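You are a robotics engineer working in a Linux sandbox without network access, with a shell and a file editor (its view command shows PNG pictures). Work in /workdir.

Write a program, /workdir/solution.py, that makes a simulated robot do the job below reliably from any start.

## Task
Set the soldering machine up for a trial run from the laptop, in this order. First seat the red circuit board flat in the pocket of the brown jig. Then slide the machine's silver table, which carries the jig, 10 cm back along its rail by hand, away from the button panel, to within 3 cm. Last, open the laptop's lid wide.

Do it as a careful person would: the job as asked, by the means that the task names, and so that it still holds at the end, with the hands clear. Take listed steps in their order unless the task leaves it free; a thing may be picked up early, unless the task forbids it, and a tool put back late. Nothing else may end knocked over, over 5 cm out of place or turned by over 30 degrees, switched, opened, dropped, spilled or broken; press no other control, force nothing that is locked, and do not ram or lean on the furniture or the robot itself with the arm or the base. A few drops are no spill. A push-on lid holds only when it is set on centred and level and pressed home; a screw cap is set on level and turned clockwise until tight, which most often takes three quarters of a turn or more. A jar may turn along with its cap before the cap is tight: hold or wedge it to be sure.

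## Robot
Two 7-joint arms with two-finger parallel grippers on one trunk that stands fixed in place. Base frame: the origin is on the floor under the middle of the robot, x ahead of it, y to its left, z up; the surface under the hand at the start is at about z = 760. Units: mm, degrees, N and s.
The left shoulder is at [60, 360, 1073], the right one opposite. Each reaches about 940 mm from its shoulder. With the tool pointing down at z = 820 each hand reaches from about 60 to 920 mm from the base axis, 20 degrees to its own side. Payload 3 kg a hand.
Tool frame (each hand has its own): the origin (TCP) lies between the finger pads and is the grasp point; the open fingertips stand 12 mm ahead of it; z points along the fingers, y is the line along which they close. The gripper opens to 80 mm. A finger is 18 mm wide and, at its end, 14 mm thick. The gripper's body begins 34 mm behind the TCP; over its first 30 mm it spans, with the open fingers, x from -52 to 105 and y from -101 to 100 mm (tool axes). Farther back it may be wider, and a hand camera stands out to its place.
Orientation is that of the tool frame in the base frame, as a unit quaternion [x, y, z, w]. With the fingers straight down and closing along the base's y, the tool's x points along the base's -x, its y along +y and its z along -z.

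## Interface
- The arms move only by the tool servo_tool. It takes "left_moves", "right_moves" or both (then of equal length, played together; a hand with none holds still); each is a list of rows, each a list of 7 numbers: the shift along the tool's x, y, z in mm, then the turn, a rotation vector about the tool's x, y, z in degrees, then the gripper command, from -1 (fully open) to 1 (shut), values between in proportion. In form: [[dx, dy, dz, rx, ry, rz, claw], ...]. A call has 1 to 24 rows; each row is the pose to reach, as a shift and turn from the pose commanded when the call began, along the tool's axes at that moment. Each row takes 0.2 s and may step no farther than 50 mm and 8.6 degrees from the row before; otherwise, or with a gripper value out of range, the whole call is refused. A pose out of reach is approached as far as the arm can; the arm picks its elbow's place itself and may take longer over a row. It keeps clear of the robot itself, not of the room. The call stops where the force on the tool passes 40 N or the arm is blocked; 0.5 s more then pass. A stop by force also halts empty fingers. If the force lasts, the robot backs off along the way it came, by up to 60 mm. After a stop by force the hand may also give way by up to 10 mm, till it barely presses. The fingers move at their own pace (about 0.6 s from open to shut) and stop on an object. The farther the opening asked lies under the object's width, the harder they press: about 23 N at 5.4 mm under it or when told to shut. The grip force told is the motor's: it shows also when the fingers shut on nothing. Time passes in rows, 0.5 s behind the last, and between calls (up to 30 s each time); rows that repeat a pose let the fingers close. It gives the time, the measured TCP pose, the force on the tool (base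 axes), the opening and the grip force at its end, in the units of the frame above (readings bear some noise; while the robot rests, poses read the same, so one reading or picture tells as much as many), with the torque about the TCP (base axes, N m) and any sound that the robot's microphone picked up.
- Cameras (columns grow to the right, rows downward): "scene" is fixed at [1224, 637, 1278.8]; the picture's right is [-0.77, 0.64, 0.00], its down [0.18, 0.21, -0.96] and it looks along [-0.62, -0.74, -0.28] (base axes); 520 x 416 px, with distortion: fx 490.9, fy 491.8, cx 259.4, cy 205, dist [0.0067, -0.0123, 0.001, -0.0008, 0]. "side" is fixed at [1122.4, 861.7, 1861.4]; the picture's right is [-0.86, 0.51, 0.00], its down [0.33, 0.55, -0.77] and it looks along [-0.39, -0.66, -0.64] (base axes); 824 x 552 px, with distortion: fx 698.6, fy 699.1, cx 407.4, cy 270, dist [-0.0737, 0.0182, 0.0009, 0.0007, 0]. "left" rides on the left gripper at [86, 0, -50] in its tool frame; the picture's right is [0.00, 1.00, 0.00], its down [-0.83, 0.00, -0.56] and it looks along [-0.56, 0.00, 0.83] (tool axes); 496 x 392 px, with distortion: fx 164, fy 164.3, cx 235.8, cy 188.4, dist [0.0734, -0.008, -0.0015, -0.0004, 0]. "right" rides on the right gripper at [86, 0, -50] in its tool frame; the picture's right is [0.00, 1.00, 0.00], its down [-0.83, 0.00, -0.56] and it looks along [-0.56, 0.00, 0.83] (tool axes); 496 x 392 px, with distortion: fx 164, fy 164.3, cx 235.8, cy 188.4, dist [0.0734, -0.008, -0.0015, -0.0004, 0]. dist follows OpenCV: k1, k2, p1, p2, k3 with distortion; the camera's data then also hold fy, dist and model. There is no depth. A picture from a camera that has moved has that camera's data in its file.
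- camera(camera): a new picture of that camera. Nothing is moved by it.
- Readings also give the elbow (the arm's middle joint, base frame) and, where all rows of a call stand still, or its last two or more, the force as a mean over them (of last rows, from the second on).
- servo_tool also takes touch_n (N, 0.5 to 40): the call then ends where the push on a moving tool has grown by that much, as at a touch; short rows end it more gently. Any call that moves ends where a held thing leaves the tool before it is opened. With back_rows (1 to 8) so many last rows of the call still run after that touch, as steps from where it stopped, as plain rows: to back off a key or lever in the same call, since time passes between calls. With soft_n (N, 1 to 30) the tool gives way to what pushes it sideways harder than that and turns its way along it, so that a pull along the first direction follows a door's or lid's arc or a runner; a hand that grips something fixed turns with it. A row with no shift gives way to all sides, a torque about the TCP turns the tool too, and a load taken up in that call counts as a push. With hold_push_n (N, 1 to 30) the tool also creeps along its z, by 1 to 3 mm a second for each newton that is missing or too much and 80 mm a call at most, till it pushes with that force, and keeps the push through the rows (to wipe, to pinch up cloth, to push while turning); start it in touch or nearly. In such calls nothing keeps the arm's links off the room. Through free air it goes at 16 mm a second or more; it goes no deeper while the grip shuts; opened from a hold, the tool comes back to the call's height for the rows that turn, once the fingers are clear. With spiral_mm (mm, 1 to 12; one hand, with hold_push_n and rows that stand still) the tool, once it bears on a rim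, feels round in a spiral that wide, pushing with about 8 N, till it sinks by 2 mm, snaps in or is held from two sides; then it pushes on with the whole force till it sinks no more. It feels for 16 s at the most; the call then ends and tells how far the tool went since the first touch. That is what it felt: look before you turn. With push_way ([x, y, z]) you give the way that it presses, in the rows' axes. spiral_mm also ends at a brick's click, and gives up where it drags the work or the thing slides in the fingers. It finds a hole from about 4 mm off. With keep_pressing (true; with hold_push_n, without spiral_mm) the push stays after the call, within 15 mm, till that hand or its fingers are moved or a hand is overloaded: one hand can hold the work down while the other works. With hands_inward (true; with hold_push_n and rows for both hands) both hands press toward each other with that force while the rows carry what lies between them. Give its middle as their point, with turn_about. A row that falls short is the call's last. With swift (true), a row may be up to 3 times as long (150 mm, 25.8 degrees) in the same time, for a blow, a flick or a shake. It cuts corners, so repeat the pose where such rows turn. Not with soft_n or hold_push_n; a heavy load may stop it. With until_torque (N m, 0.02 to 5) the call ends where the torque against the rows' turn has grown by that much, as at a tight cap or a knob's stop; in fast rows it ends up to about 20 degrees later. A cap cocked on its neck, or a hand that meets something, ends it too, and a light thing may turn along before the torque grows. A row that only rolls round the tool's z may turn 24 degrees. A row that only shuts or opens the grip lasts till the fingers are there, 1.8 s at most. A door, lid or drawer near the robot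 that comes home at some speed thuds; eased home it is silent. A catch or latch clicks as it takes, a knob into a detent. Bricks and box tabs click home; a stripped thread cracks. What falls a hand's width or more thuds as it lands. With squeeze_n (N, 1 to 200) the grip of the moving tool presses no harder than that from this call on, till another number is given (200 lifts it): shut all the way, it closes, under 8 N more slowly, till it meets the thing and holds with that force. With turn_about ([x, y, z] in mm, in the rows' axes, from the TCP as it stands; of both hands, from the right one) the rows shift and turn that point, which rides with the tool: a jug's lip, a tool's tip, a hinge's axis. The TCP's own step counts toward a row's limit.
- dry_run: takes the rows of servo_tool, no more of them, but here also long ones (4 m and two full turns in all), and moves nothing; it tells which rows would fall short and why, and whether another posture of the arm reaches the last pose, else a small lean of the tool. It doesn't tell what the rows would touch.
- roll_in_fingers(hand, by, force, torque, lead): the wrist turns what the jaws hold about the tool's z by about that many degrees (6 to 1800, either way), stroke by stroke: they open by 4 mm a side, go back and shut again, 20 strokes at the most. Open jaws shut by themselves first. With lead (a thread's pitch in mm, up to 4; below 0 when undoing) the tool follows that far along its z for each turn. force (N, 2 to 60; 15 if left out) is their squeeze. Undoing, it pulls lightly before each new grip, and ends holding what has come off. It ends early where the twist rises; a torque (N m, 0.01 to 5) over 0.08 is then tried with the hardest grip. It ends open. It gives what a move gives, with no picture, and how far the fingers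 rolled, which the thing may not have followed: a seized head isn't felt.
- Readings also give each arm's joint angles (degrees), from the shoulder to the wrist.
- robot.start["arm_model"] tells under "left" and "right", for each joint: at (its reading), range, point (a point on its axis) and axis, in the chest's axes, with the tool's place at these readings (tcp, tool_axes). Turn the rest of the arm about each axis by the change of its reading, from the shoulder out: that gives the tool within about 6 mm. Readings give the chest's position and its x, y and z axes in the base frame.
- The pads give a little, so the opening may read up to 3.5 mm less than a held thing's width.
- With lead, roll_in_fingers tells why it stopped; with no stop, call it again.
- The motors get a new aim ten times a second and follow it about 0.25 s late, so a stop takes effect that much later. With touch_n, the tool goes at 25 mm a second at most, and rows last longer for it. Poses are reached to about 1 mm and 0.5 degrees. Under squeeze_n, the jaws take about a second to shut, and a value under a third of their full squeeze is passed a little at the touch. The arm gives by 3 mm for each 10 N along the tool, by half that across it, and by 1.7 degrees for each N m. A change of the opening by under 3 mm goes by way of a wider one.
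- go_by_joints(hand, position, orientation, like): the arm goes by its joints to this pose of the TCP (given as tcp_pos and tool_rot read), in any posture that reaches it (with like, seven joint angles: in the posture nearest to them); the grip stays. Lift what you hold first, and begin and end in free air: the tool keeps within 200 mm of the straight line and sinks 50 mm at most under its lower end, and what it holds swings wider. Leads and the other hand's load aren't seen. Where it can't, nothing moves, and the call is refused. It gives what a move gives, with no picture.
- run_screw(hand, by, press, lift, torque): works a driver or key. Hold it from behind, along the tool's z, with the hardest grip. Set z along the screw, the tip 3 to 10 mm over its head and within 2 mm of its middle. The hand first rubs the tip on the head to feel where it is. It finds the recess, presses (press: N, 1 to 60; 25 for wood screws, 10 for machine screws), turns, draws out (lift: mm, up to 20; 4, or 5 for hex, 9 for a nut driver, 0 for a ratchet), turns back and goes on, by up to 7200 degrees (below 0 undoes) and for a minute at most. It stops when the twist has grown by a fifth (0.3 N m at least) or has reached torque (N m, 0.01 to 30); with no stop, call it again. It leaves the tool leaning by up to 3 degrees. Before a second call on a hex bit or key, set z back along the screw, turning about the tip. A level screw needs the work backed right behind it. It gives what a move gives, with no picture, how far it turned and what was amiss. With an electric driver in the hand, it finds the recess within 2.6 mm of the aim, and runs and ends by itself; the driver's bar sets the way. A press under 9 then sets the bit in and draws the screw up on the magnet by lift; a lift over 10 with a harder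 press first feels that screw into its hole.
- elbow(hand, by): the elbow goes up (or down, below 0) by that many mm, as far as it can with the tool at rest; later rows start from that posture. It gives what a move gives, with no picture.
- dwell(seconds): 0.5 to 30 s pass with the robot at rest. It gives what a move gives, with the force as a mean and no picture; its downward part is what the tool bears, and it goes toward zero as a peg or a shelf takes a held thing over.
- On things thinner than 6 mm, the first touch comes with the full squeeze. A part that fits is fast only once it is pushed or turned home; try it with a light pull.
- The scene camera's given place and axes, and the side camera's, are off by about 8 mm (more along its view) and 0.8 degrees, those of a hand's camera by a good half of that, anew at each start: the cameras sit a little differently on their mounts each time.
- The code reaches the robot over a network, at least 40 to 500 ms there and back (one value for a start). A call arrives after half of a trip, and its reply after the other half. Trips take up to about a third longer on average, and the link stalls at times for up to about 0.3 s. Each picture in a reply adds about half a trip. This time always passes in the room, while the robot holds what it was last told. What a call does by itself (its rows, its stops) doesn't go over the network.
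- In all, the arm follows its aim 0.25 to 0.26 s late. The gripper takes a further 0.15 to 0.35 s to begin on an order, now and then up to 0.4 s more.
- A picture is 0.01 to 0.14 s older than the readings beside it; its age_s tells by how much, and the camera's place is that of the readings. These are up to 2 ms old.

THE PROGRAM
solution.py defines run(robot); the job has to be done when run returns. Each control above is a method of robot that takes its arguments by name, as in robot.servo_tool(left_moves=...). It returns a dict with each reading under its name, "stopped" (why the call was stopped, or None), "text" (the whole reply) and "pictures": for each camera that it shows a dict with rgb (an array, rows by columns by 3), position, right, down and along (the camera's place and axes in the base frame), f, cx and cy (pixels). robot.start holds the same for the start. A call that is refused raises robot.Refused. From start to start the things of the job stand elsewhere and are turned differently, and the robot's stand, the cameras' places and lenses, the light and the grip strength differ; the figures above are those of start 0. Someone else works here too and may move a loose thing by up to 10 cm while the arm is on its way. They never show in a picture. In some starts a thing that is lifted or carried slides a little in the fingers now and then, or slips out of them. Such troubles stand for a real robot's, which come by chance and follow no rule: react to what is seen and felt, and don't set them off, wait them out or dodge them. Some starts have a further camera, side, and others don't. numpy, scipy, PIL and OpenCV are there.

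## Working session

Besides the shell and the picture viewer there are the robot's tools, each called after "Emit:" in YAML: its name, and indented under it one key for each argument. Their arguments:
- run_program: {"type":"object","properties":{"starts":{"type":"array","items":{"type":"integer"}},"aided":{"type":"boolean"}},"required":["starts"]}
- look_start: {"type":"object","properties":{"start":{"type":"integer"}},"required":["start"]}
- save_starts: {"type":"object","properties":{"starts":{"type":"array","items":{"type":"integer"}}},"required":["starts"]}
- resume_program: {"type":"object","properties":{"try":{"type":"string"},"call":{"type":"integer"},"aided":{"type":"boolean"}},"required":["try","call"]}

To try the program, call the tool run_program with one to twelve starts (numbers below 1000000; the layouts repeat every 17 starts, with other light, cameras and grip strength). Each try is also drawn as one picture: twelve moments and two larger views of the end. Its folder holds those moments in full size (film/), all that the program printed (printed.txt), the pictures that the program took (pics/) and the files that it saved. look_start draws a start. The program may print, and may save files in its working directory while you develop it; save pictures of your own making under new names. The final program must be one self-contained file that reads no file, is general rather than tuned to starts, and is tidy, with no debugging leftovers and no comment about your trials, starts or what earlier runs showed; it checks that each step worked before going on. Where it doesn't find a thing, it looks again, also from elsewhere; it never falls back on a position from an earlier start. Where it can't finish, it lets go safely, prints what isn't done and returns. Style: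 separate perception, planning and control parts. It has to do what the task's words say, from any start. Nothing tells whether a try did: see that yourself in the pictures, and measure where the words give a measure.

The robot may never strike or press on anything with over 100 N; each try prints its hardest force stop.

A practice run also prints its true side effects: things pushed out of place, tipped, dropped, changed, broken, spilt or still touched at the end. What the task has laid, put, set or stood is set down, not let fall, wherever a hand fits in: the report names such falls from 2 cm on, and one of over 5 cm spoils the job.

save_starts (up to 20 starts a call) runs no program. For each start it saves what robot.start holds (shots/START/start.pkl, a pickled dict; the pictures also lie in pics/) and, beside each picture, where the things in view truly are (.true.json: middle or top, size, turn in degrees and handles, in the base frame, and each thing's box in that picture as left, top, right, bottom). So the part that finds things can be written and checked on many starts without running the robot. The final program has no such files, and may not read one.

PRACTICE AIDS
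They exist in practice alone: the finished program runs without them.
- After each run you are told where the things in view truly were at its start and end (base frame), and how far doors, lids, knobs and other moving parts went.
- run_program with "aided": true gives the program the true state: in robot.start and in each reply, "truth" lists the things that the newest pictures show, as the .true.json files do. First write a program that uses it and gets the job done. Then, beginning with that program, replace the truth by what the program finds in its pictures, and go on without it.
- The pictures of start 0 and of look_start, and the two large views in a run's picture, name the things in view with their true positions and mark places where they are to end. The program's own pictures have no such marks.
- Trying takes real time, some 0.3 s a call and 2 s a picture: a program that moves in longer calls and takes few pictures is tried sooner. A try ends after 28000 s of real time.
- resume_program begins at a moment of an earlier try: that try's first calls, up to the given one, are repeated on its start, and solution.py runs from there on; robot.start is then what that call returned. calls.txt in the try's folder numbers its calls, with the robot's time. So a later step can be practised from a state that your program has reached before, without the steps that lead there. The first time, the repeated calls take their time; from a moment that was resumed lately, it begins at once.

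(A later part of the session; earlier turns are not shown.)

```bash
cd /workdir; wc -l src/*.py; cat src/a_head.py src/b_perc.py
```

```text
  100 src/a_head.py
  331 src/b_perc.py
  172 src/c_plan.py
   89 src/d_ctrl.py
  349 src/e_job.py
 1041 total
"""Set the soldering machine up: seat the red board, slide the table back, open the laptop.

The left hand does the board and the table, the right hand the laptop.  Everything is found with
the hand cameras and by touch.  Units are mm, degrees and N, in the robot's base frame.
"""
import itertools
from dataclasses import dataclass, replace

import cv2
import numpy as np
from scipy.optimize import least_squares
from scipy.spatial.transform import Rotation

UP = np.array([0.0, 0.0, 1.0])
BENCH_Z = 760.0

# Shapes of the things.  A size is (along the thing's x, along its y).
BOARD_SIZE = (88.0, 72.0)
BOARD_HEIGHT = 12.0
BOARD_CORNERS = np.array([(1, 1, 0), (-1, 1, 0), (-1, -1, 0), (1, -1, 0)]) * (*BOARD_SIZE, 0) / 2
JIG_SIZE = (114.0, 95.0)
POCKET_SIZE = (91.3, 75.4)
JIG_NOTCHES = (15.0, 23.0)
JIG_HEIGHT = 32.0
TABLE_HEIGHT = 180.0
LID_SIZE = (212.0, 318.0)
LID_THICKNESS = 8.0
LAPTOP_HEIGHT = 35.0
HINGE_RADIUS = 203.5
HINGE_DEPTH = 5.0
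SCREEN_SPAN = (25.0, 190.0)
SCREEN_WIDTH = 295.0

# The gripper, in its tool frame.
FINGERTIP = 12.0
FINGER_WIDTH = 18.0
FINGER_THICKNESS = 14.0
FULL_GAP = 80.0
CAMERA_PLACE = (86.0, 0.0, -50.3)
BODY_CORNERS = np.array(list(itertools.product((-52.0, 105.0), (-101.0, 101.0), (-34.0, -64.0))))


class Failure(Exception):
    """A step could not be done."""


@dataclass(frozen=True)
class Pose:
    """A place and an orientation."""
    pos: np.ndarray
    rot: Rotation

    @staticmethod
    def level(pos, yaw):
        return Pose(np.array(pos, float), Rotation.from_euler("z", yaw, degrees=True))

    @property
    def yaw(self):
        x = self.axis(0)
        return float(np.degrees(np.arctan2(x[1], x[0])))

    @property
    def tilt(self):
        return float(np.degrees(np.arccos(min(1.0, abs(self.axis(2)[2])))))

    def axis(self, index):
        return self.rot.as_matrix()[:, index]

    def at(self, local):
        return self.pos + self.rot.apply(local)

    def levelled(self):
        return Pose.level(self.pos, self.yaw)

    def shifted(self, shift):
        return Pose(self.pos + shift, self.rot)

    def inverse(self):
        return Pose(-self.rot.inv().apply(self.pos), self.rot.inv())

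    def __mul__(self, other):
        return Pose(self.at(other.pos), self.rot * other.rot)

    def distance(self, other):
        return float(np.linalg.norm(self.pos - other.pos))

    def angle(self, other):
        return float(np.degrees((self.rot.inv() * other.rot).magnitude()))


def facing(thing, yaw):
    """Of a symmetric thing's two poses half a turn apart, the one whose yaw is nearer to `yaw`."""
    if np.cos(np.radians(thing.yaw - yaw)) >= 0:
        return thing
    return thing * Pose.level((0, 0, 0), 180)


def lid_pose(hinge, angle):
    """The lid's frame at an opening angle: the hinge's frame, turned about its y."""
    return hinge * Pose(np.zeros(3), Rotation.from_euler("y", angle, degrees=True))


# ======================================================================================
# Perception
# ======================================================================================

MOUNT_SIGMA = np.array([0.5, 0.5, 0.5, 4.0, 4.0, 4.0])
JIG_CONTRAST = (2.5, -1.0, -1.0)
BOARD_CONTRAST = (1.0, -1.0, 0.0)
LID_CONTRAST = (0.5, 0.0, 0.5)


class Eye:
    """What is learnt about one hand camera: how it really sits on its mount, and its colour cast.

    The cast is read off the gripper's grey housing, which fills the bottom of each picture.
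    """

    def __init__(self, picture, tool):
        self.bias = np.array(picture["position"]) - tool.at(CAMERA_PLACE)
        self.mount = np.zeros(6)
        housing = picture["rgb"][-len(picture["rgb"]) // 14:].reshape(-1, 3) + 1.0
        self.gains = 1 / np.median(housing / housing.mean(1, keepdims=True), 0)


class View:
    """One picture of a hand camera, with the pose and the opening of the hand that took it."""

    def __init__(self, picture, eye, tool, gap):
        self.eye, self.tool = eye, tool
        self.rgb = (picture["rgb"] * eye.gains).astype(np.float32)
        axes = np.array([picture["right"], picture["down"], picture["along"]], float).T
        self.camera = Pose(picture["position"] - eye.bias, Rotation.from_matrix(axes))
        self.focal = np.array([picture["f"], picture.get("fy", picture["f"])])
        self.centre = np.array([picture["cx"], picture["cy"]])
        self.distortion = np.array(picture.get("dist", np.zeros(5)), float)
        self.clear = np.zeros(self.rgb.shape[:2], np.float32)
        self.clear[2:int(0.9 * len(self.clear)), 2:-2] = 1
        for side in (-1, 1):
            tip = [(x, side * (gap / 2 + y), z) for x in (-10, 10) for y in (-1, 15) for z in (-8, 13)]
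            root = [(x, side * (gap / 2 + y), -30) for x in (-12, 12) for y in (3, 28)]
            self.hide(tool.at(tip + root))

    def project(self, points, mount=None):
        """Pixels of points in the base frame; far off the picture for those out of sight."""
        mount = self.eye.mount if mount is None else mount
        camera = self.camera * Pose(mount[3:], Rotation.from_rotvec(mount[:3], degrees=True))
        local = (np.asarray(points) - camera.pos) @ camera.rot.as_matrix()
        depth = np.maximum(local[..., 2], 1e-3)
        x, y = local[..., 0] / depth, local[..., 1] / depth
        hidden = x * x + y * y > 4.5
        x, y = np.where(hidden, 0.0, x), np.where(hidden, 0.0, y)
        k1, k2, p1, p2, k3 = self.distortion
        r2 = x * x + y * y
        radial = 1 + r2 * (k1 + r2 * (k2 + r2 * k3))
        bent = np.stack([x * radial + 2 * p1 * x * y + p2 * (r2 + 2 * x * x),
                         y * radial + 2 * p2 * x * y + p1 * (r2 + 2 * y * y)], -1)
        return np.where(hidden[..., None], -1000.0, bent * self.focal + self.centre)

    @staticmethod
    def sample(image, pixels):
        grid = pixels.reshape(pixels.shape[0], -1, 2).astype(np.float32)
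        return cv2.remap(image, grid[..., 0], grid[..., 1], cv2.INTER_LINEAR).reshape(pixels.shape[:-1])

    def contrast(self, weights):
        return self.rgb @ np.float32(weights)

    def excess(self, channel, other):
        """By what share one colour channel exceeds another, for each pixel."""
        soft = cv2.GaussianBlur(self.rgb, (0, 0), 0.8)
        return (soft[..., channel] - soft[..., other]) / (np.maximum(soft[..., channel], soft[..., other]) + 15)

    def hide(self, corners):
        """Leave out of all later measurements what lies behind a solid with these corners."""
        hull = cv2.convexHull(np.int32(self.project(corners)))
        cv2.fillConvexPoly(self.clear, hull, 0)
        cv2.polylines(self.clear, [hull], True, 0, 4 if self.eye.mount.any() else 12)


def ramp(values, no, yes):
    """Evidence from -1 (at `no`) to 1 (at `yes`)."""
    return np.clip(2 * (values - no) / (yes - no) - 1, -1, 1).astype(np.float32)


def search_level(view, evidence, centre, reach, step, yaws, size, hole=None):
    """Best level placement of a rectangle (a frame, with `hole`) near `centre` and at its height.

    The evidence should be 1 on the shape and -1 around it.  Gives the pose and a score up to 1.
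    """
    margin = 0.15 * min(size)
    radius = int(np.hypot(*size) / 2 / step + margin / step) + 1
    span = np.arange(-int(reach / step) - radius, int(reach / step) + radius + 1) * step
    grid = np.stack([*np.meshgrid(span, span, indexing="ij"), np.zeros((len(span),) * 2)], -1) + centre
    plan = view.sample(evidence * view.clear, view.project(grid))
    gx, gy = np.meshgrid(*[np.arange(-radius, radius + 1) * step] * 2, indexing="ij")
    best = (None, -1.0)
    for yaw in yaws:
        c, s = np.cos(np.radians(yaw)), np.sin(np.radians(yaw))
        x, y = np.abs(c * gx + s * gy), np.abs(c * gy - s * gx)
        shape = (x < size[0] / 2) & (y < size[1] / 2)
        if hole:
            shape &= (x > hole[0] / 2) | (y > hole[1] / 2)
        around = (x < size[0] / 2 + margin) & (y < size[1] / 2 + margin) & ~shape
        stencil = np.float32(shape / shape.sum() - around / around.sum()) / 2
        scores = cv2.matchTemplate(plan, stencil, cv2.TM_CCORR)
        i, j = np.unravel_index(scores.argmax(), scores.shape)
        if scores[i, j] > best[1]:
            best = (Pose.level(grid[i + radius, j + radius], yaw), float(scores[i, j]))
    return best


def outline(size, spacing, notches=(0.0, 0.0), outward=1):
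    """Points on a rectangle's sides, rows of: place, direction along the side, direction off the face."""
    rows = []
    for axis, sign in itertools.product((0, 1), (-1, 1)):
        along, across = np.eye(3)[axis], sign * np.eye(3)[1 - axis]
        half = size[axis] / 2 - spacing
        for t in np.linspace(-half, half, int(2 * half / spacing) + 1):
            if not notches[axis] or abs(t) > notches[axis] / 2 + spacing:
                rows.append([t * along + size[1 - axis] / 2 * across, along, outward * across])
    return np.array(rows)


JIG_OUTSIDE = outline(JIG_SIZE, 3.0, JIG_NOTCHES)
JIG_OUTLINE = np.concatenate([JIG_OUTSIDE, outline(POCKET_SIZE, 3.0, JIG_NOTCHES, -1)])
BOARD_OUTLINE = outline(BOARD_SIZE, 2.5)
LID_OUTLINE = outline(LID_SIZE, 10.0)


def find_edges(view, image, pose, model, reach, mount):
    """Where the picture falls off most steeply across each model edge, within `reach` mm.

    Gives the model points that were seen, their edge pixels and normals, and how many were in sight.
    """
    points = pose.at(model[:, 0])
    pixels = view.project(points, mount)
    along = view.project(points + pose.rot.apply(model[:, 1]), mount) - pixels
    off = view.project(points + pose.rot.apply(model[:, 2]), mount) - pixels
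    along /= np.linalg.norm(along, axis=1, keepdims=True) + 1e-9
    normal = np.stack([-along[:, 1], along[:, 0]], 1)
    scale = (normal * off).sum(1)
    normal *= np.sign(scale)[:, None]
    limit = np.clip(reach * np.abs(scale), 2.0, 25.0)[:, None]
    steps = np.arange(-np.ceil(limit.max()) - 2, np.ceil(limit.max()) + 2.1, 0.5)
    line = pixels[:, None] + steps[None, :, None] * normal[:, None]
    profile = np.mean([view.sample(image, line + t * along[:, None]) for t in (-2, -1, 0, 1, 2)], 0)
    fall = -np.gradient(cv2.GaussianBlur(profile, (9, 1), 1.5), axis=1)
    window = np.abs(steps) <= limit
    peak = np.where(window, fall * (1 - 0.4 * (steps / limit) ** 2), -np.inf).argmax(1)
    rows = np.arange(len(peak))
    before, top, after = (fall[rows, peak + k] for k in (-1, 0, 1))
    offset = steps[peak] + 0.25 * np.clip((after - before) / np.maximum(2 * top - before - after, 1e-6), -2, 2)
    found = pixels + offset[:, None] * normal
    in_sight = np.minimum(view.sample(view.clear, pixels), view.sample(view.clear, found)) > 0.99
    seen = in_sight & (top > 1.2) & (top >= before) & (top >= after)
    return model[seen, 0], found[seen], normal[seen], int(in_sight.sum())


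def fit_outline(views, contrast, model, guess, sigma, reaches, calibrate=False):
    """Refine a pose until the model's edges lie on those of the pictures.

    `sigma` tells how far the guess may be off: shifts, then turns, along the thing's own axes.
    With `calibrate` the camera's mount is fitted too.  Gives the pose, the mount, and the share of
    the outline in sight that lies on an edge.
    """
    images = [view.contrast(contrast) for view in views]
    known_mount = views[0].eye.mount
    sigma = np.concatenate([sigma, MOUNT_SIGMA]) if calibrate else np.array(sigma, float)
    state = np.concatenate([np.zeros(6), known_mount]) if calibrate else np.zeros(6)

    def unpack(values):
        moved = guess * Pose(values[:3], Rotation.from_rotvec(values[3:6], degrees=True))
        return moved, values[6:] if calibrate else known_mount

    def misses(values, edges):
        pose, mount = unpack(values)
        return np.concatenate([((view.project(pose.at(points), mount) - found) * normal).sum(1)
                               for view, (points, found, normal, _) in zip(views, edges) if len(points)])

    def cost(values, edges, slack):
        miss = misses(values, edges)
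        robust = np.sign(miss) * slack * np.sqrt(np.log1p((miss / slack) ** 2))
        return np.concatenate([robust, values / sigma])

    for reach in reaches:
        pose, mount = unpack(state)
        edges = [find_edges(view, image, pose, model, reach, mount) for view, image in zip(views, images)]
        if sum(len(found[0]) for found in edges) < 20:
            return guess, known_mount, 0.0
        slack = max(0.4, reach / 4)
        state = least_squares(cost, state, args=(edges, slack), x_scale=sigma, method="lm", xtol=1e-4).x
    in_sight = max(sum(found[3] for found in edges), len(views) * len(model) / 2)
    return (*unpack(state), float((np.abs(misses(state, edges)) < 1.0).sum() / in_sight))


def brown_evidence(view):
    warm = view.excess(0, 1)
    return np.minimum(np.minimum(ramp(warm, 0.04, 0.12), ramp(warm, 0.5, 0.4)),
                      np.minimum(ramp(view.excess(1, 2), -0.1, -0.03), ramp(view.excess(1, 2), 0.35, 0.25)))


def spot_jig(view):
    """Rough pose of the jig's top from afar, or None."""
    middle = BENCH_Z + TABLE_HEIGHT + 0.7 * JIG_HEIGHT
    centre = np.array([*(view.tool.pos[:2] + (150, 0)), middle])
    pose, score = search_level(view, brown_evidence(view), centre, 330, 4.0, range(-90, 90, 6),
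                               (JIG_SIZE[0] + 12, JIG_SIZE[1] + 4))
    return pose.shifted(0.3 * JIG_HEIGHT * UP) if score > 0.6 else None


def measure_jig(view, guess):
    """Pose of the empty jig's top from close by, or None."""
    found, _ = search_level(view, brown_evidence(view), guess.pos, 120, 2.0, guess.yaw + np.arange(-44, 45, 2), JIG_SIZE)
    fits = [fit_outline([view], JIG_CONTRAST, JIG_OUTLINE, found * Pose.level((x, y, 0), 0),
                        (5, 5, 6, 0.4, 0.4, 3), (5, 3, 1.5)) for x in (-7, 0, 7, 14) for y in (-5, 0, 5)]
    pose, _, quality = max(fits, key=lambda fit: fit[2])
    print('DBG   mjig', round(quality, 2))
    return pose.levelled() if quality > 0.65 else None


def calibrate_on_jig(views, guess):
    """Fit the camera's mount and the jig's pose together.  The views must differ in orientation."""
    pose, mount, quality = fit_outline(views, JIG_CONTRAST, JIG_OUTLINE, guess, (10, 10, 10, 0.02, 0.02, 3),
                                       (5, 3, 2, 1.2, 1.2), calibrate=True)
    print('DBG   calib', round(quality, 2))
    if quality < 0.6:
        return None
    views[0].eye.mount = mount
    return pose.levelled()


def red_evidence(view):
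    """Red by its hue, and by its strength as well: shaded brown has nearly the hue of glossy red."""
    hue = np.minimum(ramp(view.excess(0, 1), 0.15, 0.4), ramp(view.excess(2, 1), 0.45, 0.3))
    strength = cv2.GaussianBlur(view.contrast(BOARD_CONTRAST), (0, 0), 0.8)
    vivid = strength[(view.excess(0, 1) > 0.5) & (view.clear > 0)]
    full = np.percentile(vivid, 70) if len(vivid) > 100 else 100.0
    return np.minimum(hue, ramp(strength, 0.15 * full, 0.65 * full))


def patch_poses(view, evidence):
    """The poses, however tilted, at which the board would cover one of the patches of evidence."""
    patches = cv2.morphologyEx(np.uint8(evidence * view.clear > 0), cv2.MORPH_CLOSE, np.ones((3, 3), np.uint8))
    lens = np.array([[view.focal[0], 0, view.centre[0]], [0, view.focal[1], view.centre[1]], [0, 0, 1]])
    for contour in cv2.findContours(patches, cv2.RETR_EXTERNAL, cv2.CHAIN_APPROX_SIMPLE)[0]:
        corners = cv2.convexHull(contour, clockwise=True)[:, 0]
        if len(corners) < 4 or cv2.contourArea(corners) < 200:
            continue
        while len(corners) > 4:
            corners = max((np.delete(corners, k, 0) for k in range(len(corners))), key=cv2.contourArea)
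        for first in (0, 1):
            _, turns, places, _ = cv2.solvePnPGeneric(BOARD_CORNERS, np.roll(corners, first, 0).astype(float), lens,
                                                      view.distortion, flags=cv2.SOLVEPNP_IPPE)
            for turn, place in zip(turns, places):
                if np.isfinite(turn).all() and np.isfinite(place).all():
                    yield view.camera * Pose(place.ravel(), Rotation.from_rotvec(turn.ravel()))


def fit_board(view, start):
    """The board's pose near a starting pose, and how well it explains the picture, up to 1."""
    pose, _, quality = fit_outline([view], BOARD_CONTRAST, BOARD_OUTLINE, start, (8, 8, 8, 5, 5, 5), (9, 5, 2.5, 1.2))
    face = np.concatenate([share * BOARD_OUTLINE[:, 0] for share in (0.3, 0.6, 0.9)])
    redness = np.percentile(view.sample(view.excess(0, 1), view.project(pose.at(face))), 75)
    return pose, quality if redness > 0.33 else 0.0


def search_board(view, centres, reach, allowed, guesses=()):
    """Pose of the board's upper face at an allowed place, or None.  It lies within `reach` of a centre."""
    red = red_evidence(view)
    starts = [search_level(view, red, centre, reach, 2.0 if reach < 150 else 4.0, range(first, first + 90, 6),
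                           BOARD_SIZE)[0] for centre in centres for first in (-45, 45)]
    fits = [fit_board(view, start) for start in (*guesses, *starts, *patch_poses(view, red))]
    fits = [(pose, quality - pose.tilt / 400) for pose, quality in fits if quality > 0.7 and allowed(pose)]
    print('DBG   search', [(ps(p), round(q, 2)) for p, q in sorted(fits, key=lambda fit: -fit[1])[:1]])
    return max(fits, key=lambda fit: fit[1])[0] if fits else None


def measure_board(view, guess, reach, turn=30.0):
    """Exact pose of the board's upper face, or None.  It is within `reach` and `turn` of the guess."""
    def near(found):
        return found.distance(guess) < reach and facing(found, guess.yaw).angle(guess) < turn

    pose, quality = fit_board(view, guess)
    print('DBG   fit', round(quality, 2))
    if quality < 0.82 or not near(pose):
        pose = search_board(view, [guess.pos], reach, near, [guess])
    return pose and facing(pose, guess.yaw)


def remeasure_jig(view, guess, model):
    """Pose of the jig's top by some of its edges, from a guess that is good to a few mm, or None."""
    pose, _, quality = fit_outline([view], JIG_CONTRAST, model, guess, (3, 3, 0.5, 0.2, 0.2, 2), (6, 3, 1.2))
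    print('DBG   jigfit', round(quality, 2), ps(pose))
    return pose if quality > 0.5 else None


def measure_laptop(view):
    """Pose of the shut lid's top, x pointing away from the robot to the hinge, or None."""
    green, brightness = view.excess(1, 0), view.rgb.mean(2)
    bench = np.median(brightness[green > 0.08]) if (green > 0.08).any() else 60.0
    silver = np.minimum(ramp(np.abs(green), 0.13, 0.05), ramp(brightness, 1.1 * bench, 1.6 * bench))
    centre = np.array([*(view.tool.pos[:2] + (130, 0)), BENCH_Z + LAPTOP_HEIGHT])
    pose, score = search_level(view, silver, centre, 300, 5.0, range(-60, 61, 3), (LID_SIZE[0] + 15, LID_SIZE[1]))
    if score < 0.65:
        return None
    pose, _, quality = fit_outline([view], LID_CONTRAST, LID_OUTLINE, pose.shifted(8 * pose.axis(0)),
                                   (10, 10, 4, 0.3, 0.3, 3), (14, 8, 4))
    return pose.levelled() if quality > 0.5 else None


def measure_lid_angle(view, hinge):
    """How far the lid stands open, from the outline of its lit blue screen, or None."""
    lit = (view.excess(2, 0) > 0.07) & (view.excess(1, 0) > 0.05) & (view.rgb[..., 2] > 110) & (view.clear > 0)
    lit = cv2.morphologyEx(np.uint8(lit), cv2.MORPH_CLOSE, np.ones((5, 5), np.uint8))
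    screen = np.zeros_like(lit)
    for contour in cv2.findContours(lit, cv2.RETR_EXTERNAL, cv2.CHAIN_APPROX_SIMPLE)[0]:
        if cv2.contourArea(contour) > 500:
            cv2.fillConvexPoly(screen, cv2.convexHull(contour), 1)
    labels = cv2.connectedComponents(screen)[1]
    best = (None, 0.6)
    for angle in range(40, 141):
        corners = [lid_pose(hinge, angle).at((-radius, side * SCREEN_WIDTH / 2, HINGE_DEPTH - LID_THICKNESS))
                   for radius in SCREEN_SPAN for side in (-1, 1)]
        expected = np.zeros_like(lit)
        cv2.fillConvexPoly(expected, cv2.convexHull(np.int32(np.round(view.project(corners)))), 1)
        expected = (expected > 0) & (view.clear > 0)
        seen = np.isin(labels, np.unique(labels[expected & (screen > 0)]))
        overlap = (expected & seen).sum() / max(1, (expected | seen).sum())
        if overlap > best[1]:
            best = (angle, overlap)
    return best[0]
```

```bash
cd /workdir; cat src/c_plan.py src/d_ctrl.py
```

```text
# ======================================================================================
# Planning
# ======================================================================================

LEFT_SHOULDER = np.array([60.0, 360.0])
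PANEL_FRONT = -97.0
STOP_BUTTON_SIDE = -240.0
STOP_BUTTON_LENGTH = 20.0
GRIP_DEPTH = 7.0
CARRY_HEIGHT = 36.0
TABLE_TRAVEL = 100.0
TABLE_EDGE_DEPTH = JIG_HEIGHT + 6.0
LID_GOAL = 127.0
LID_WIDE = 112.0
LID_CATCH_SIDE = -100.0
LID_CATCH_LEAN = 15.0
LID_FIRST_LIFT = 34.0
LID_HOOK_DEPTH = 13.0
LOWER_PAD_TIP = np.array([0.0, FULL_GAP / 2, FINGERTIP])


def hand_turn(lean=0.0, roll=0.0):
    """Fingers down in a thing's frame, then leant towards its x and rolled about their own length."""
    return Rotation.from_euler("YZ", (180.0 - lean, roll), degrees=True)


def hand_at(frame, place, yaw=0.0, lean=0.0, roll=0.0, point=(0.0, 0.0, 0.0)):
    """The tool pose that puts a point of the tool at a place in a thing's frame."""
    turn = Rotation.from_euler("z", yaw, degrees=True) * hand_turn(lean, roll)
    return frame * Pose(np.array(place, float) - turn.apply(point), turn)


def hand_down(x, y, z, yaw=0.0):
    return hand_at(Pose.level((x, y, z), yaw), (0, 0, 0))


LEFT_REST = hand_down(480, 330, 1150)
RIGHT_REST = hand_down(540, -480, 1180)
JIG_LOOKOUTS = [hand_down(560, y, 1180) for y in (240, 100, 400, -50)]
BOARD_LOOKOUTS = [hand_down(x, y, 1090) for x, y in ((300, 0), (460, 200), (380, -140), (620, 220), (760, 220),
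                                                     (520, 400), (560, -40))]
LAPTOP_LOOKOUTS = [hand_down(x, y, 1120) for x, y in ((620, -280), (620, -420), (560, -150), (480, -330))]


def calibration_poses(jig):
    """Views of the jig that differ enough in orientation to tell how the camera is mounted."""
    return [hand_at(jig, (10, 10, 50), yaw=45), hand_at(jig, (0, 0, 78), lean=20),
            hand_at(jig, (10, -10, 50), yaw=-45), hand_at(jig, (10, 0, 45))]


def for_left_wrist(board):
    """The board's pose with its x in the half circle that the left wrist turns to with ease."""
    heading = np.degrees(np.arctan2(*(board.pos[:2] - LEFT_SHOULDER)[::-1]))
    return facing(board, min(0.0, heading + 5.0))


def over_board(board, height, along=0.0, across=0.0, lean=0.0):
    """Open fingers at both long edges of the board, their tips `height` short of its upper face."""
    return hand_at(board, (along, across, 0), lean=lean, point=(0, 0, FINGERTIP + height))


def body_is_clear(tool, machine):
    """Whether the gripper's body keeps off the things on the bench and off the machine's panel.

    `machine` is the pose of the jig on the table at its front stop.
    """
    corners = tool.at(BODY_CORNERS)
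    low, high = machine.inverse().at(corners).min(0), machine.inverse().at(corners).max(0)
    at_stop_button = low[1] < STOP_BUTTON_SIDE and high[0] > PANEL_FRONT - STOP_BUTTON_LENGTH
    at_panel = (high[0] > PANEL_FRONT or at_stop_button) and low[2] < 5 - JIG_HEIGHT
    return corners[:, 2].min() > BENCH_Z + 22 and not at_panel


def can_rest_at(board, machine):
    """Whether something could bear the board there: the bench or a tray, the table or the jig."""
    lowest = board.at(BOARD_CORNERS)[:, 2].min()
    behind_panel = machine.inverse().at(board.pos)[0] - PANEL_FRONT
    on_bench = behind_panel < 20 and -20 < lowest - BENCH_Z < 50
    return on_bench or (behind_panel > -20 and -45 < lowest - machine.pos[2] < 35)


def viewpoint(board, height, machine):
    """A pose with the fingers down, `height` above the board's highest corner, from which to see it."""
    top = np.array([*board.pos[:2], board.at(BOARD_CORNERS)[:, 2].max()])
    if top[2] > machine.pos[2] - 45:
        top[2] = max(top[2], machine.pos[2] - 10)
    poses = [over_board(Pose.level(top, board.yaw), height)]
    poses += [over_board(Pose.level(top, machine.yaw), height, -back) for back in range(0, 120, 20)]
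    return next((pose for pose in poses if body_is_clear(pose, machine)), poses[-1])


def grips(board, machine):
    """Ways to grip the board, as arguments of over_board, the best first."""
    uphill = 1 if board.axis(0)[2] > 0 else -1
    places = [(0, 0), (20 * uphill, 0), (0, 2.5), (0, -2.5), (-20 * uphill, 0), (32 * uphill, 0), (-32 * uphill, 0)]
    upright = float(np.degrees(np.arcsin(board.axis(0)[2])))
    leans = (0.0, -upright / 2, -upright, 12 - upright, -12 - upright)
    for along, across in places:
        for lean in leans:
            if body_is_clear(over_board(board, -GRIP_DEPTH, along, across, lean), machine):
                yield along, across, lean
                break


def grip_depth(held):
    """How far the fingertips reach beyond the board's upper face, for its pose in the tool frame."""
    tips = [(side * FINGER_WIDTH / 2, 0, FINGERTIP) for side in (-0.6, 0.6)]
    return -held.inverse().at(tips)[:, 2].min()


def carry_route(tool, held, jig):
    """Up, on to the machine's front, and in over the jig."""
    over_jig = to_seat(tool, tool * held, jig, CARRY_HEIGHT)
    if jig.inverse().at(tool.pos)[0] > -300:
        return [tool.shifted(max(0.0, over_jig.pos[2] - tool.pos[2]) * UP), over_jig]
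    return [tool.shifted(20 * UP), over_jig.shifted(-190 * jig.axis(0)), over_jig]


def to_seat(tool, board, jig, height):
    """The tool pose that brings the board over the pocket, level, its top `height` above the rim."""
    return jig.shifted(height * UP) * facing(board, jig.yaw).inverse() * tool


def seat_error(board, jig):
    """The board's pose in the jig's frame."""
    return facing(jig.inverse() * board, 0.0)


def corner_miss(error):
    """How far the board's worst corner is from its place in the pocket, seen from above."""
    return float(np.abs(error.at(BOARD_CORNERS) - BOARD_CORNERS)[:, :2].max())


def is_seated(error):
    return corner_miss(error) < 2.8 and error.tilt < 1.2 and error.pos[2] < 1.8


def at_table_edge(jig, x):
    """Shut fingertips at the height of the table's plate, at x in the jig's frame."""
    return hand_at(jig, (x, 0, -TABLE_EDGE_DEPTH), lean=20, point=(-FINGER_WIDTH / 2, 0, FINGERTIP))


def at_lid_edge(edge, x, z, lean=LID_CATCH_LEAN):
    """The open hand with the tip of its lower pad at (x, z) from a point on the shut lid's front edge."""
    return hand_at(edge, (x, 0, z), lean=lean, roll=-90, point=LOWER_PAD_TIP)


def hinge_of(edge):
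    return edge * Pose.level((HINGE_RADIUS, 0, -HINGE_DEPTH), 0)


def hooking_lid(edge, angle):
    """The hand that bears the lid at an angle: first on its pad, later with its tip on the bezel."""
    lean = np.interp(angle, (10, 35, 90, 130), (30, 33, 52, 62))
    lid = lid_pose(hinge_of(edge), angle)
    rim = edge.inverse().at(lid.at((-HINGE_RADIUS, 0, HINGE_DEPTH - LID_THICKNESS)))
    slope = np.radians(min(lean, 90 - angle))
    return at_lid_edge(edge, rim[0] + LID_HOOK_DEPTH * np.sin(slope), rim[2] - LID_HOOK_DEPTH * np.cos(slope), lean)


def interpolate(start, goals, step, turn):
    """Poses along straight lines through the goals, no more than `step` and `turn` apart."""
    poses = []
    for goal in goals:
        count = int(max(start.distance(goal) / step, start.angle(goal) / turn)) + 1
        swing = (start.rot.inv() * goal.rot).as_rotvec()
        poses += [Pose(start.pos + share * (goal.pos - start.pos), start.rot * Rotation.from_rotvec(share * swing))
                  for share in np.arange(1, count + 1) / count]
        start = goal
    return poses


# ======================================================================================
# Control
# ======================================================================================

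MAX_ROWS = 24


class Arm:
    """One arm with its gripper and its hand camera."""

    def __init__(self, robot, readings, side):
        self.robot, self.readings, self.side = robot, readings, side
        self.opening = FULL_GAP
        picture = readings["pictures"].get(side) or robot.camera(camera=side)["pictures"][side]
        self.eye = Eye(picture, self.pose)

    def read(self, name):
        return self.readings[f"{self.side}_{name}"]

    @property
    def pose(self):
        return Pose(np.array(self.read("tcp_pos"), float), Rotation.from_quat(self.read("tool_rot")))

    @property
    def gap(self):
        return self.read("finger_gap")

    def look(self):
        return View(self.robot.camera(camera=self.side)["pictures"][self.side], self.eye, self.pose, self.gap)

    def _rows(self, origin, poses):
        claw = 1.0 - 2.0 * self.opening / FULL_GAP
        steps = [origin.inverse() * pose for pose in poses]
        return {f"{self.side}_moves": [[*step.pos.tolist(), *step.rot.as_rotvec(degrees=True).tolist(), claw]
                                       for step in steps]}

    def play(self, poses, **options):
        """Go through closely spaced poses.  True unless the arm was stopped on the way."""
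        origin = self.pose
        for first in range(0, len(poses), MAX_ROWS):
            part = poses[first:first + MAX_ROWS]
            self.readings.update(self.robot.servo_tool(**self._rows(origin, part), **options))
            if self.readings["stopped"]:
                return False
            origin = part[-1]
        return True

    def move(self, *goals, step=45.0, turn=8.0, **options):
        """Go through the goals in straight lines and come to rest.  True unless stopped."""
        return self.play(interpolate(self.pose, goals, step, turn) + [goals[-1]], **options)

    def travel(self, *goals):
        """Go through free air, in another posture if the straight way is beyond the joints."""
        goal = goals[-1]
        if not self.move(*goals):
            raise Failure(f"the {self.side} arm was stopped: {self.readings['stopped']}")
        if not self.is_at(goal):
            self.move(goal)
        if not self.is_at(goal):
            try:
                self.readings.update(self.robot.go_by_joints(hand=self.side, position=goal.pos.tolist(),
                                                             orientation=goal.rot.as_quat().tolist()))
            except self.robot.Refused:
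                pass
        return self.is_at(goal)

    def is_at(self, goal):
        return self.pose.distance(goal) < 6.0 and self.pose.angle(goal) < 3.0

    def feel(self, goal, force=2.5, step=3.0):
        """Go slowly towards the goal.  True if something was touched on the way."""
        return not self.move(goal, step=step, turn=2.0, touch_n=force)

    def shift(self, vector, step=20.0):
        return self.move(self.pose.shifted(vector), step=step)

    def rise_to(self, height):
        if self.pose.pos[2] < height:
            self.shift((height - self.pose.pos[2]) * UP, step=40.0)

    def press(self, poses, way, force):
        """Go through the poses while pushing in a direction with a steady force."""
        return self.play(poses, hold_push_n=force, push_way=self.pose.rot.inv().apply(way).tolist())

    def set_opening(self, opening):
        self.opening = opening
        self.play([self.pose])
```

```bash
cd /workdir; cat src/e_job.py; cat spy.py mk.sh stress.py
```

```text
# ======================================================================================
# The job
# ======================================================================================

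ATTEMPTS = 8


class BoardLost(Exception):
    """The board is no longer where it was, or no longer in the fingers."""


def holds_board(arm):
    return arm.opening < BOARD_SIZE[1] and abs(arm.gap - BOARD_SIZE[1]) < 5.0


def find_jig(arm):
    """Find the jig, and calibrate the hand's camera on it."""
    for lookout in JIG_LOOKOUTS:
        arm.travel(lookout)
        rough = spot_jig(arm.look())
        if rough is None:
            continue
        arm.travel(hand_at(facing(rough, 0.0), (-10, 0, 100)))
        views = [arm.look()]
        jig = measure_jig(views[0], facing(rough, 0.0))
        if jig is not None:
            for pose in calibration_poses(jig):
                arm.travel(pose)
                views.append(arm.look())
            jig = calibrate_on_jig(views, jig)
        if jig is not None:
            print('DBG jig', ps(jig), arm.eye.mount.round(2))
            return jig
        arm.rise_to(lookout.pos[2])
    raise Failure("the jig was not found")


def find_board(arm, machine, lookouts):
    """Find the board and hover over it."""
    heights = (BENCH_Z, machine.pos[2] - JIG_HEIGHT, machine.pos[2])
    for lookout in lookouts:
        arm.rise_to(machine.pos[2] + 60)
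        arm.travel(lookout)
        centres = [np.array([*lookout.pos[:2], height + BOARD_HEIGHT]) for height in heights]
        rough = search_board(arm.look(), centres, 440, lambda pose: can_rest_at(pose, machine))
        print('DBG spot', ps(rough))
        board = rough and close_in_on_board(arm, rough, machine)
        if board:
            return board
    raise Failure("the red board was not found")


def close_in_on_board(arm, board, machine):
    """Come down over the board in stages, looking each time, until it lies still under the fingers."""
    far, near = 110.0, 22.0
    height = far
    for _ in range(8):
        board = for_left_wrist(board)
        goal = viewpoint(board, height, machine)
        if np.linalg.norm((goal.pos - arm.pose.pos)[:2]) > 25 or goal.angle(arm.pose) > 20:
            arm.rise_to(goal.pos[2] + 30)
            arm.travel(Pose(np.array([*goal.pos[:2], arm.pose.pos[2]]), goal.rot))
        arm.travel(goal)
        seen = measure_board(arm.look(), board, 145, 180)
        seen = seen if seen and can_rest_at(seen, machine) else None
        print('DBG close', height, ps(seen))
        if seen and height == near and seen.distance(board) < 6 and seen.angle(board) < 4:
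            return seen
        if not seen and height == far:
            break
        board, height = (seen, near) if seen else (board, far)
    return None


def reach_round_board(arm, board, machine):
    """Bring the open fingers down on both sides of the board.  Gives the board's pose as seen then."""
    for along, across, lean in grips(board, machine):
        above = over_board(board, 5.0, along, across, lean)
        if arm.pose.angle(above) > 3 or arm.pose.distance(above) > 25:
            arm.feel(over_board(board, 25.0, along, across, lean), step=5.0)
        if not (arm.feel(above, step=5.0) or arm.feel(above)):
            arm.feel(over_board(board, -GRIP_DEPTH, along, across, lean))
        seen = measure_board(arm.look(), board, 12)
        print('DBG down', along, across, lean, ps(seen), seen and grip_depth(arm.pose.inverse() * seen))
        if seen is None or seen.distance(board) > 4:
            break
        if grip_depth(arm.pose.inverse() * seen) > 3.5:
            return seen
        arm.move(above)
    raise BoardLost


def pick_board(arm, board, machine):
    """Grip the board by its long edges and lift it.  Gives its pose in the tool frame."""
    board = reach_round_board(arm, board, machine)
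    arm.set_opening(0.0)
    held = arm.pose.inverse() * board
    carry(arm, arm.pose.shifted(30 * UP), step=15.0)
    return board_in_hand(arm.look(), held)


def carry(arm, *goals, step=40.0):
    arrived = holds_board(arm) and arm.move(*goals, step=step)
    if not holds_board(arm):
        raise BoardLost
    if not arrived:
        raise Failure(f"the board could not be carried: {arm.readings['stopped']}")


def board_in_hand(view, held):
    """The held board's pose in the tool frame, as the picture shows it now."""
    seen = measure_board(view, view.tool * held, 25)
    print('DBG held', ps(seen and view.tool.inverse() * seen))
    return view.tool.inverse() * seen if seen else held


def sight_board_and_jig(arm, held, jig):
    """One picture tells how the board sits in the fingers and where the jig is behind it."""
    if not holds_board(arm):
        raise BoardLost
    view = arm.look()
    held = board_in_hand(view, held)
    view.hide((view.tool * held).at([corner - depth * UP for corner in BOARD_CORNERS for depth in (0, 6)]))
    seen = remeasure_jig(view, jig, JIG_OUTLINE)
    return held, Pose.level([*seen.pos[:2], jig.pos[2]], seen.yaw) if seen else jig


def lower_board(arm, jig, held):
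    """Line the board up with the pocket while lowering it until the fingertips are at the rim, and let go."""
    held, jig = sight_board_and_jig(arm, held, jig)
    for clearance, tolerance in ((10.0, 1.2), (1.3, 0.55)):
        for _ in range(6):
            arm.feel(to_seat(arm.pose, arm.pose * held, jig, grip_depth(held) + clearance), force=4.0, step=4.0)
            held, jig = sight_board_and_jig(arm, held, jig)
            error = seat_error(arm.pose * held, jig)
            print('DBG lower', clearance, ps(error), round(corner_miss(error), 2), bool(arm.readings['stopped']))
            if corner_miss(error) < tolerance and error.pos[2] < grip_depth(held) + clearance + 1.0:
                break
    arm.set_opening(BOARD_SIZE[1] + 3.5)
    arm.shift(15 * UP, step=8.0)
    arm.set_opening(FULL_GAP)
    return jig


def inspect_seat(arm, jig):
    """Look at the jig from above.  Gives its pose, and the board's in its frame if it is at the pocket."""
    arm.rise_to(jig.pos[2] + 35)
    arm.travel(hand_at(jig, (10, 0, 50)))
    view = arm.look()
    board = measure_board(view, jig, 16)
    jig = remeasure_jig(view, jig, JIG_OUTSIDE) or jig
    print('DBG seat', ps(board and seat_error(board, jig)))
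    return jig.levelled(), board and seat_error(board, jig)


def coax_board(arm, jig, error):
    """Press on a board that hangs on the rim with both fingertips and draw it into the pocket."""
    board = jig * error
    arm.set_opening(25.0)
    arm.travel(over_board(board, 10.0))
    arm.feel(over_board(board, -4.0))
    over = to_seat(arm.pose, board, jig, error.pos[2])
    circle = [over.shifted(1.5 * np.array([np.cos(a), np.sin(a), 0])) for a in np.arange(9) * np.pi / 4]
    arm.press([arm.pose] * 4 + interpolate(arm.pose, [over], 1.0, 1.0)[:10] + circle + [over], -UP, 6.0)
    arm.shift(12 * UP)
    arm.set_opening(FULL_GAP)


def settle_board(arm, jig):
    """See to it that a board at the pocket lies flat in it.  Gives the jig's pose if it does, else None."""
    for _ in range(4):
        jig, error = inspect_seat(arm, jig)
        if error and is_seated(error):
            return jig
        if not error or corner_miss(error) > 10:
            break
        coax_board(arm, jig, error)
    return None


def seat_board(arm, machine):
    """Put the board into the pocket, fetching it anew whenever it is lost.  Gives the jig's pose."""
    jig, lookouts = machine, BOARD_LOOKOUTS
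    for _ in range(ATTEMPTS):
        board = find_board(arm, machine, lookouts)
        seated = corner_miss(seat_error(board, jig)) < 10 and settle_board(arm, jig)
        try:
            if not seated:
                held = pick_board(arm, board, machine)
                carry(arm, *carry_route(arm.pose, held, jig))
                jig = lower_board(arm, jig, held)
                seated = settle_board(arm, jig)
        except BoardLost:
            print('DBG lost', arm.gap, arm.pose.pos)
            let_go(arm)
        if seated:
            return seated
        lookouts = [hand_down(*arm.pose.pos[:2], 1060), *BOARD_LOOKOUTS]
    raise Failure("the board would not go into the pocket")


def slide_table(arm, jig):
    """Push the table back by its front edge, and measure its way on the jig."""
    now = jig
    for _ in range(4):
        way = TABLE_TRAVEL - jig.inverse().at(now.pos)[0]
        print('DBG way', way)
        if way < 8.0:
            break
        before_edge = at_table_edge(now, -JIG_SIZE[0] / 2 - 45)
        arm.opening = 0.0
        arm.travel(before_edge.shifted(75 * UP))
        if arm.feel(before_edge, step=5.0) or not arm.feel(at_table_edge(now, -JIG_SIZE[0] / 2 - 5)):
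            raise Failure("the table's edge was not felt where it should be")
        start = arm.pose.pos
        for _ in range(2):
            left = way - (arm.pose.pos - start) @ jig.axis(0)
            if not arm.shift(left * jig.axis(0), step=6.0):
                break
        expected = now.shifted(((arm.pose.pos - start) @ jig.axis(0)) * jig.axis(0))
        arm.shift(-25 * jig.axis(0))
        arm.shift(80 * UP, step=40.0)
        arm.opening = FULL_GAP
        now = refind_jig(arm, expected)
    travel = jig.inverse().at(now.pos)[0]
    if abs(travel - TABLE_TRAVEL) > 25.0:
        raise Failure(f"the table went {travel:.0f} mm")
    inspect_seat(arm, now)


def refind_jig(arm, expected):
    """The jig's pose after a push, found by way of the board in it."""
    for place, reach in (((-5, 0, 60), 25), ((-50, 0, 130), 120)):
        arm.travel(hand_at(expected, place))
        view = arm.look()
        board = measure_board(view, expected, reach)
        jig = board and remeasure_jig(view, Pose.level([*board.pos[:2], expected.pos[2]], expected.yaw), JIG_OUTSIDE)
        if jig:
            return Pose.level([*jig.pos[:2], expected.pos[2]], expected.yaw)
    raise Failure("the jig was not found again after the push")


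def find_laptop(arm):
    """Find the shut laptop.  Gives the point of its lid's front edge where the finger is to catch it."""
    for lookout in LAPTOP_LOOKOUTS:
        arm.travel(lookout)
        lid = measure_laptop(arm.look())
        if lid:
            arm.travel(hand_at(lid, (-LID_SIZE[0] / 2, 0, 215)))
            lid = measure_laptop(arm.look())
        if lid:
            print('DBG lid', ps(lid))
            return Pose.level([*lid.at((-LID_SIZE[0] / 2, LID_CATCH_SIDE, 0))[:2], BENCH_Z + LAPTOP_HEIGHT], lid.yaw)
    raise Failure("the laptop was not found")


def feel_lid_edge(arm, edge):
    """Touch the lid's top and then its front face.  Gives the edge as felt, or None."""
    heel = LOWER_PAD_TIP + (0, FINGER_THICKNESS, 0)
    arm.travel(at_lid_edge(edge, 35, 90), at_lid_edge(edge, 35, 45))
    if not arm.feel(at_lid_edge(edge, 35, -10), step=4.0):
        return None
    edge = edge.shifted(edge.inverse().at(arm.pose.at(heel))[2] * UP)
    in_front = at_lid_edge(edge, -28, -7)
    arm.move(at_lid_edge(edge, 30, 14), at_lid_edge(edge, -28, 14), step=20.0)
    if arm.feel(in_front, step=4.0) or arm.feel(in_front) or not arm.feel(at_lid_edge(edge, 22, -7)):
        return None
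    print('DBG edge', ps(edge), edge.inverse().at(arm.pose.at(LOWER_PAD_TIP)))
    return edge.shifted((edge.inverse().at(arm.pose.at(LOWER_PAD_TIP))[0] + 0.8) * edge.axis(0))


def catch_lid(arm, edge, force):
    """Raise the lid a little with the pad pressed on its edge, then hook the finger under it.

    Gives the angle at which the lid rests on the finger, or None.
    """
    arm.press([arm.pose] * 6, edge.axis(0), force)
    arm.press(interpolate(arm.pose, [arm.pose.shifted(LID_FIRST_LIFT * UP)], 2.0, 1.0), edge.axis(0), force)
    under = hooking_lid(edge, 7.0)
    clear = under.shifted(-26 * edge.axis(0))
    arm.shift(-20 * edge.axis(0), step=10.0)
    arm.move(clear, step=10.0, turn=4.0)
    if arm.feel(under, force=3.0):
        print('DBG blocked', edge.inverse().at(arm.pose.at(LOWER_PAD_TIP)))
        arm.shift(-20 * edge.axis(0))
        return None
    return 7.0


def swing_lid(arm, edge, start):
    """Follow the lid's arc from an angle to the goal, and draw the hand back."""
    arc = [hooking_lid(edge, angle) for angle in np.arange(start, LID_GOAL + 1, 2.0)]
    arm.move(*arc, step=15.0, turn=4.0)
    print('DBG arc', arm.pose.distance(arc[-1]), arm.readings['stopped'], arm.read('joint angles'))
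    arm.move(arm.pose * Pose.level((0, 0, -40), 0), arm.pose * Pose.level((0, 0, -130), 0), step=20.0)


def inspect_lid(arm, edge):
    hinge = hinge_of(edge) * Pose.level((0, -LID_CATCH_SIDE, 0), 0)
    for place, yaw, lean in (((-170, -190, 160), 35, 30), ((-170, 0, 270), 0, 20)):
        arm.travel(hand_at(hinge, place, yaw, lean))
        angle = measure_lid_angle(arm.look(), hinge)
        print('DBG angle', angle, ps(hinge))
        if angle:
            return angle
    return None


def open_laptop(arm):
    for force in (9.0, 11.0, 13.0, 13.0):
        edge = feel_lid_edge(arm, find_laptop(arm))
        start = edge and catch_lid(arm, edge, force)
        if not start:
            arm.shift(120 * UP, step=30.0)
            continue
        swing_lid(arm, edge, start)
        angle = inspect_lid(arm, edge)
        if angle and angle >= LID_WIDE:
            return
    raise Failure("the lid would not open wide")


def let_go(arm):
    """Open the hand, first setting down what it holds, and lift it clear."""
    if holds_board(arm):
        arm.feel(arm.pose.shifted((BENCH_Z - arm.pose.pos[2]) * UP), step=5.0)
    arm.set_opening(FULL_GAP)
    arm.shift(50 * UP)


def run(robot):
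    readings = dict(robot.start)
    left, right = Arm(robot, readings, "left"), Arm(robot, readings, "right")
    undone = ["seat the board", "slide the table back", "open the laptop"]
    try:
        right.travel(RIGHT_REST)
        jig = seat_board(left, find_jig(left))
        undone.pop(0)
        slide_table(left, jig)
        undone.pop(0)
        left.travel(LEFT_REST)
        open_laptop(right)
        print("Done: the board is seated, the table is slid back and the laptop is open.")
    except (Failure, robot.Refused) as reason:
        for arm in (left, right):
            let_go(arm)
        print(f"Not done: {', '.join(undone)} ({reason}).")

import pickle as _pk, traceback as _tb
class _Spy:
    def __init__(s,r): s._r=r; s.log=[('start',{},r.start)]; s.start=r.start; s.Refused=r.Refused
    def __getattr__(s,n):
        f=getattr(s._r,n)
        def g(**kw):
            o=f(**kw); s.log.append((n,kw,o)); return o
        return g
_run=run
def run(robot):
    import sys, io
    s=_Spy(robot); old=sys.stdout; sys.stdout=open('log.txt','w')
    try: _run(s)
    except Exception: old.write(_tb.format_exc()[-900:])
    finally:
        sys.stdout.close(); sys.stdout=old; _pk.dump(s.log,open('log.pkl','wb'))
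def ps(p): return 'None' if not p else '%s yaw %.2f tilt %.2f'%(np.round(p.pos,2),p.yaw,p.tilt)
np.set_printoptions(suppress=True)
cat src/[a-e]_*.py spy.py $@ > solution.py

# ---- dev only: let the board go at chosen points of the route, many times in one try
import random as _rnd
_carry=carry; _drops=[]; ATTEMPTS=30; _N=6
def _tb_(arm):
    o=arm.robot.camera(camera='scene'); T=o.get('truth',[])+arm.robot.camera(camera=arm.side).get('truth',[])
    for t in T:
        if t['name']=='circuit board' and t['size'][2]==12: return (t['centre'],t['yaw'],t['tilt'])
def carry(arm,*goals,step=40.0):
    if len(goals)>1 and len(_drops)<_N and holds_board(arm) and arm.side=='left':
        R=_rnd.Random(int(arm.eye.gains[0]*1e7)+len(_drops))
        poses=interpolate(arm.pose,goals,step,8.0)+[goals[-1]]
        if len(poses)>6:
            poses=poses[:24]; k=R.randrange(_LO(len(poses)),len(poses)-1); _drops.append(k)
            rows=arm._rows(arm.pose,poses[:k+3])
            for r in rows['left_moves'][k:]: r[6]=-1.0
            arm.readings.update(arm.robot.servo_tool(**rows)); arm.opening=FULL_GAP
            arm.readings.update(arm.robot.dwell(seconds=1.0))
            print('DBG DROP',poses[k].pos.round(),_tb_(arm))
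            raise BoardLost
    _carry(arm,*goals,step=step)
def _LO(n): return n//3
def slide_table(arm,jig): raise Failure('stress end')
```

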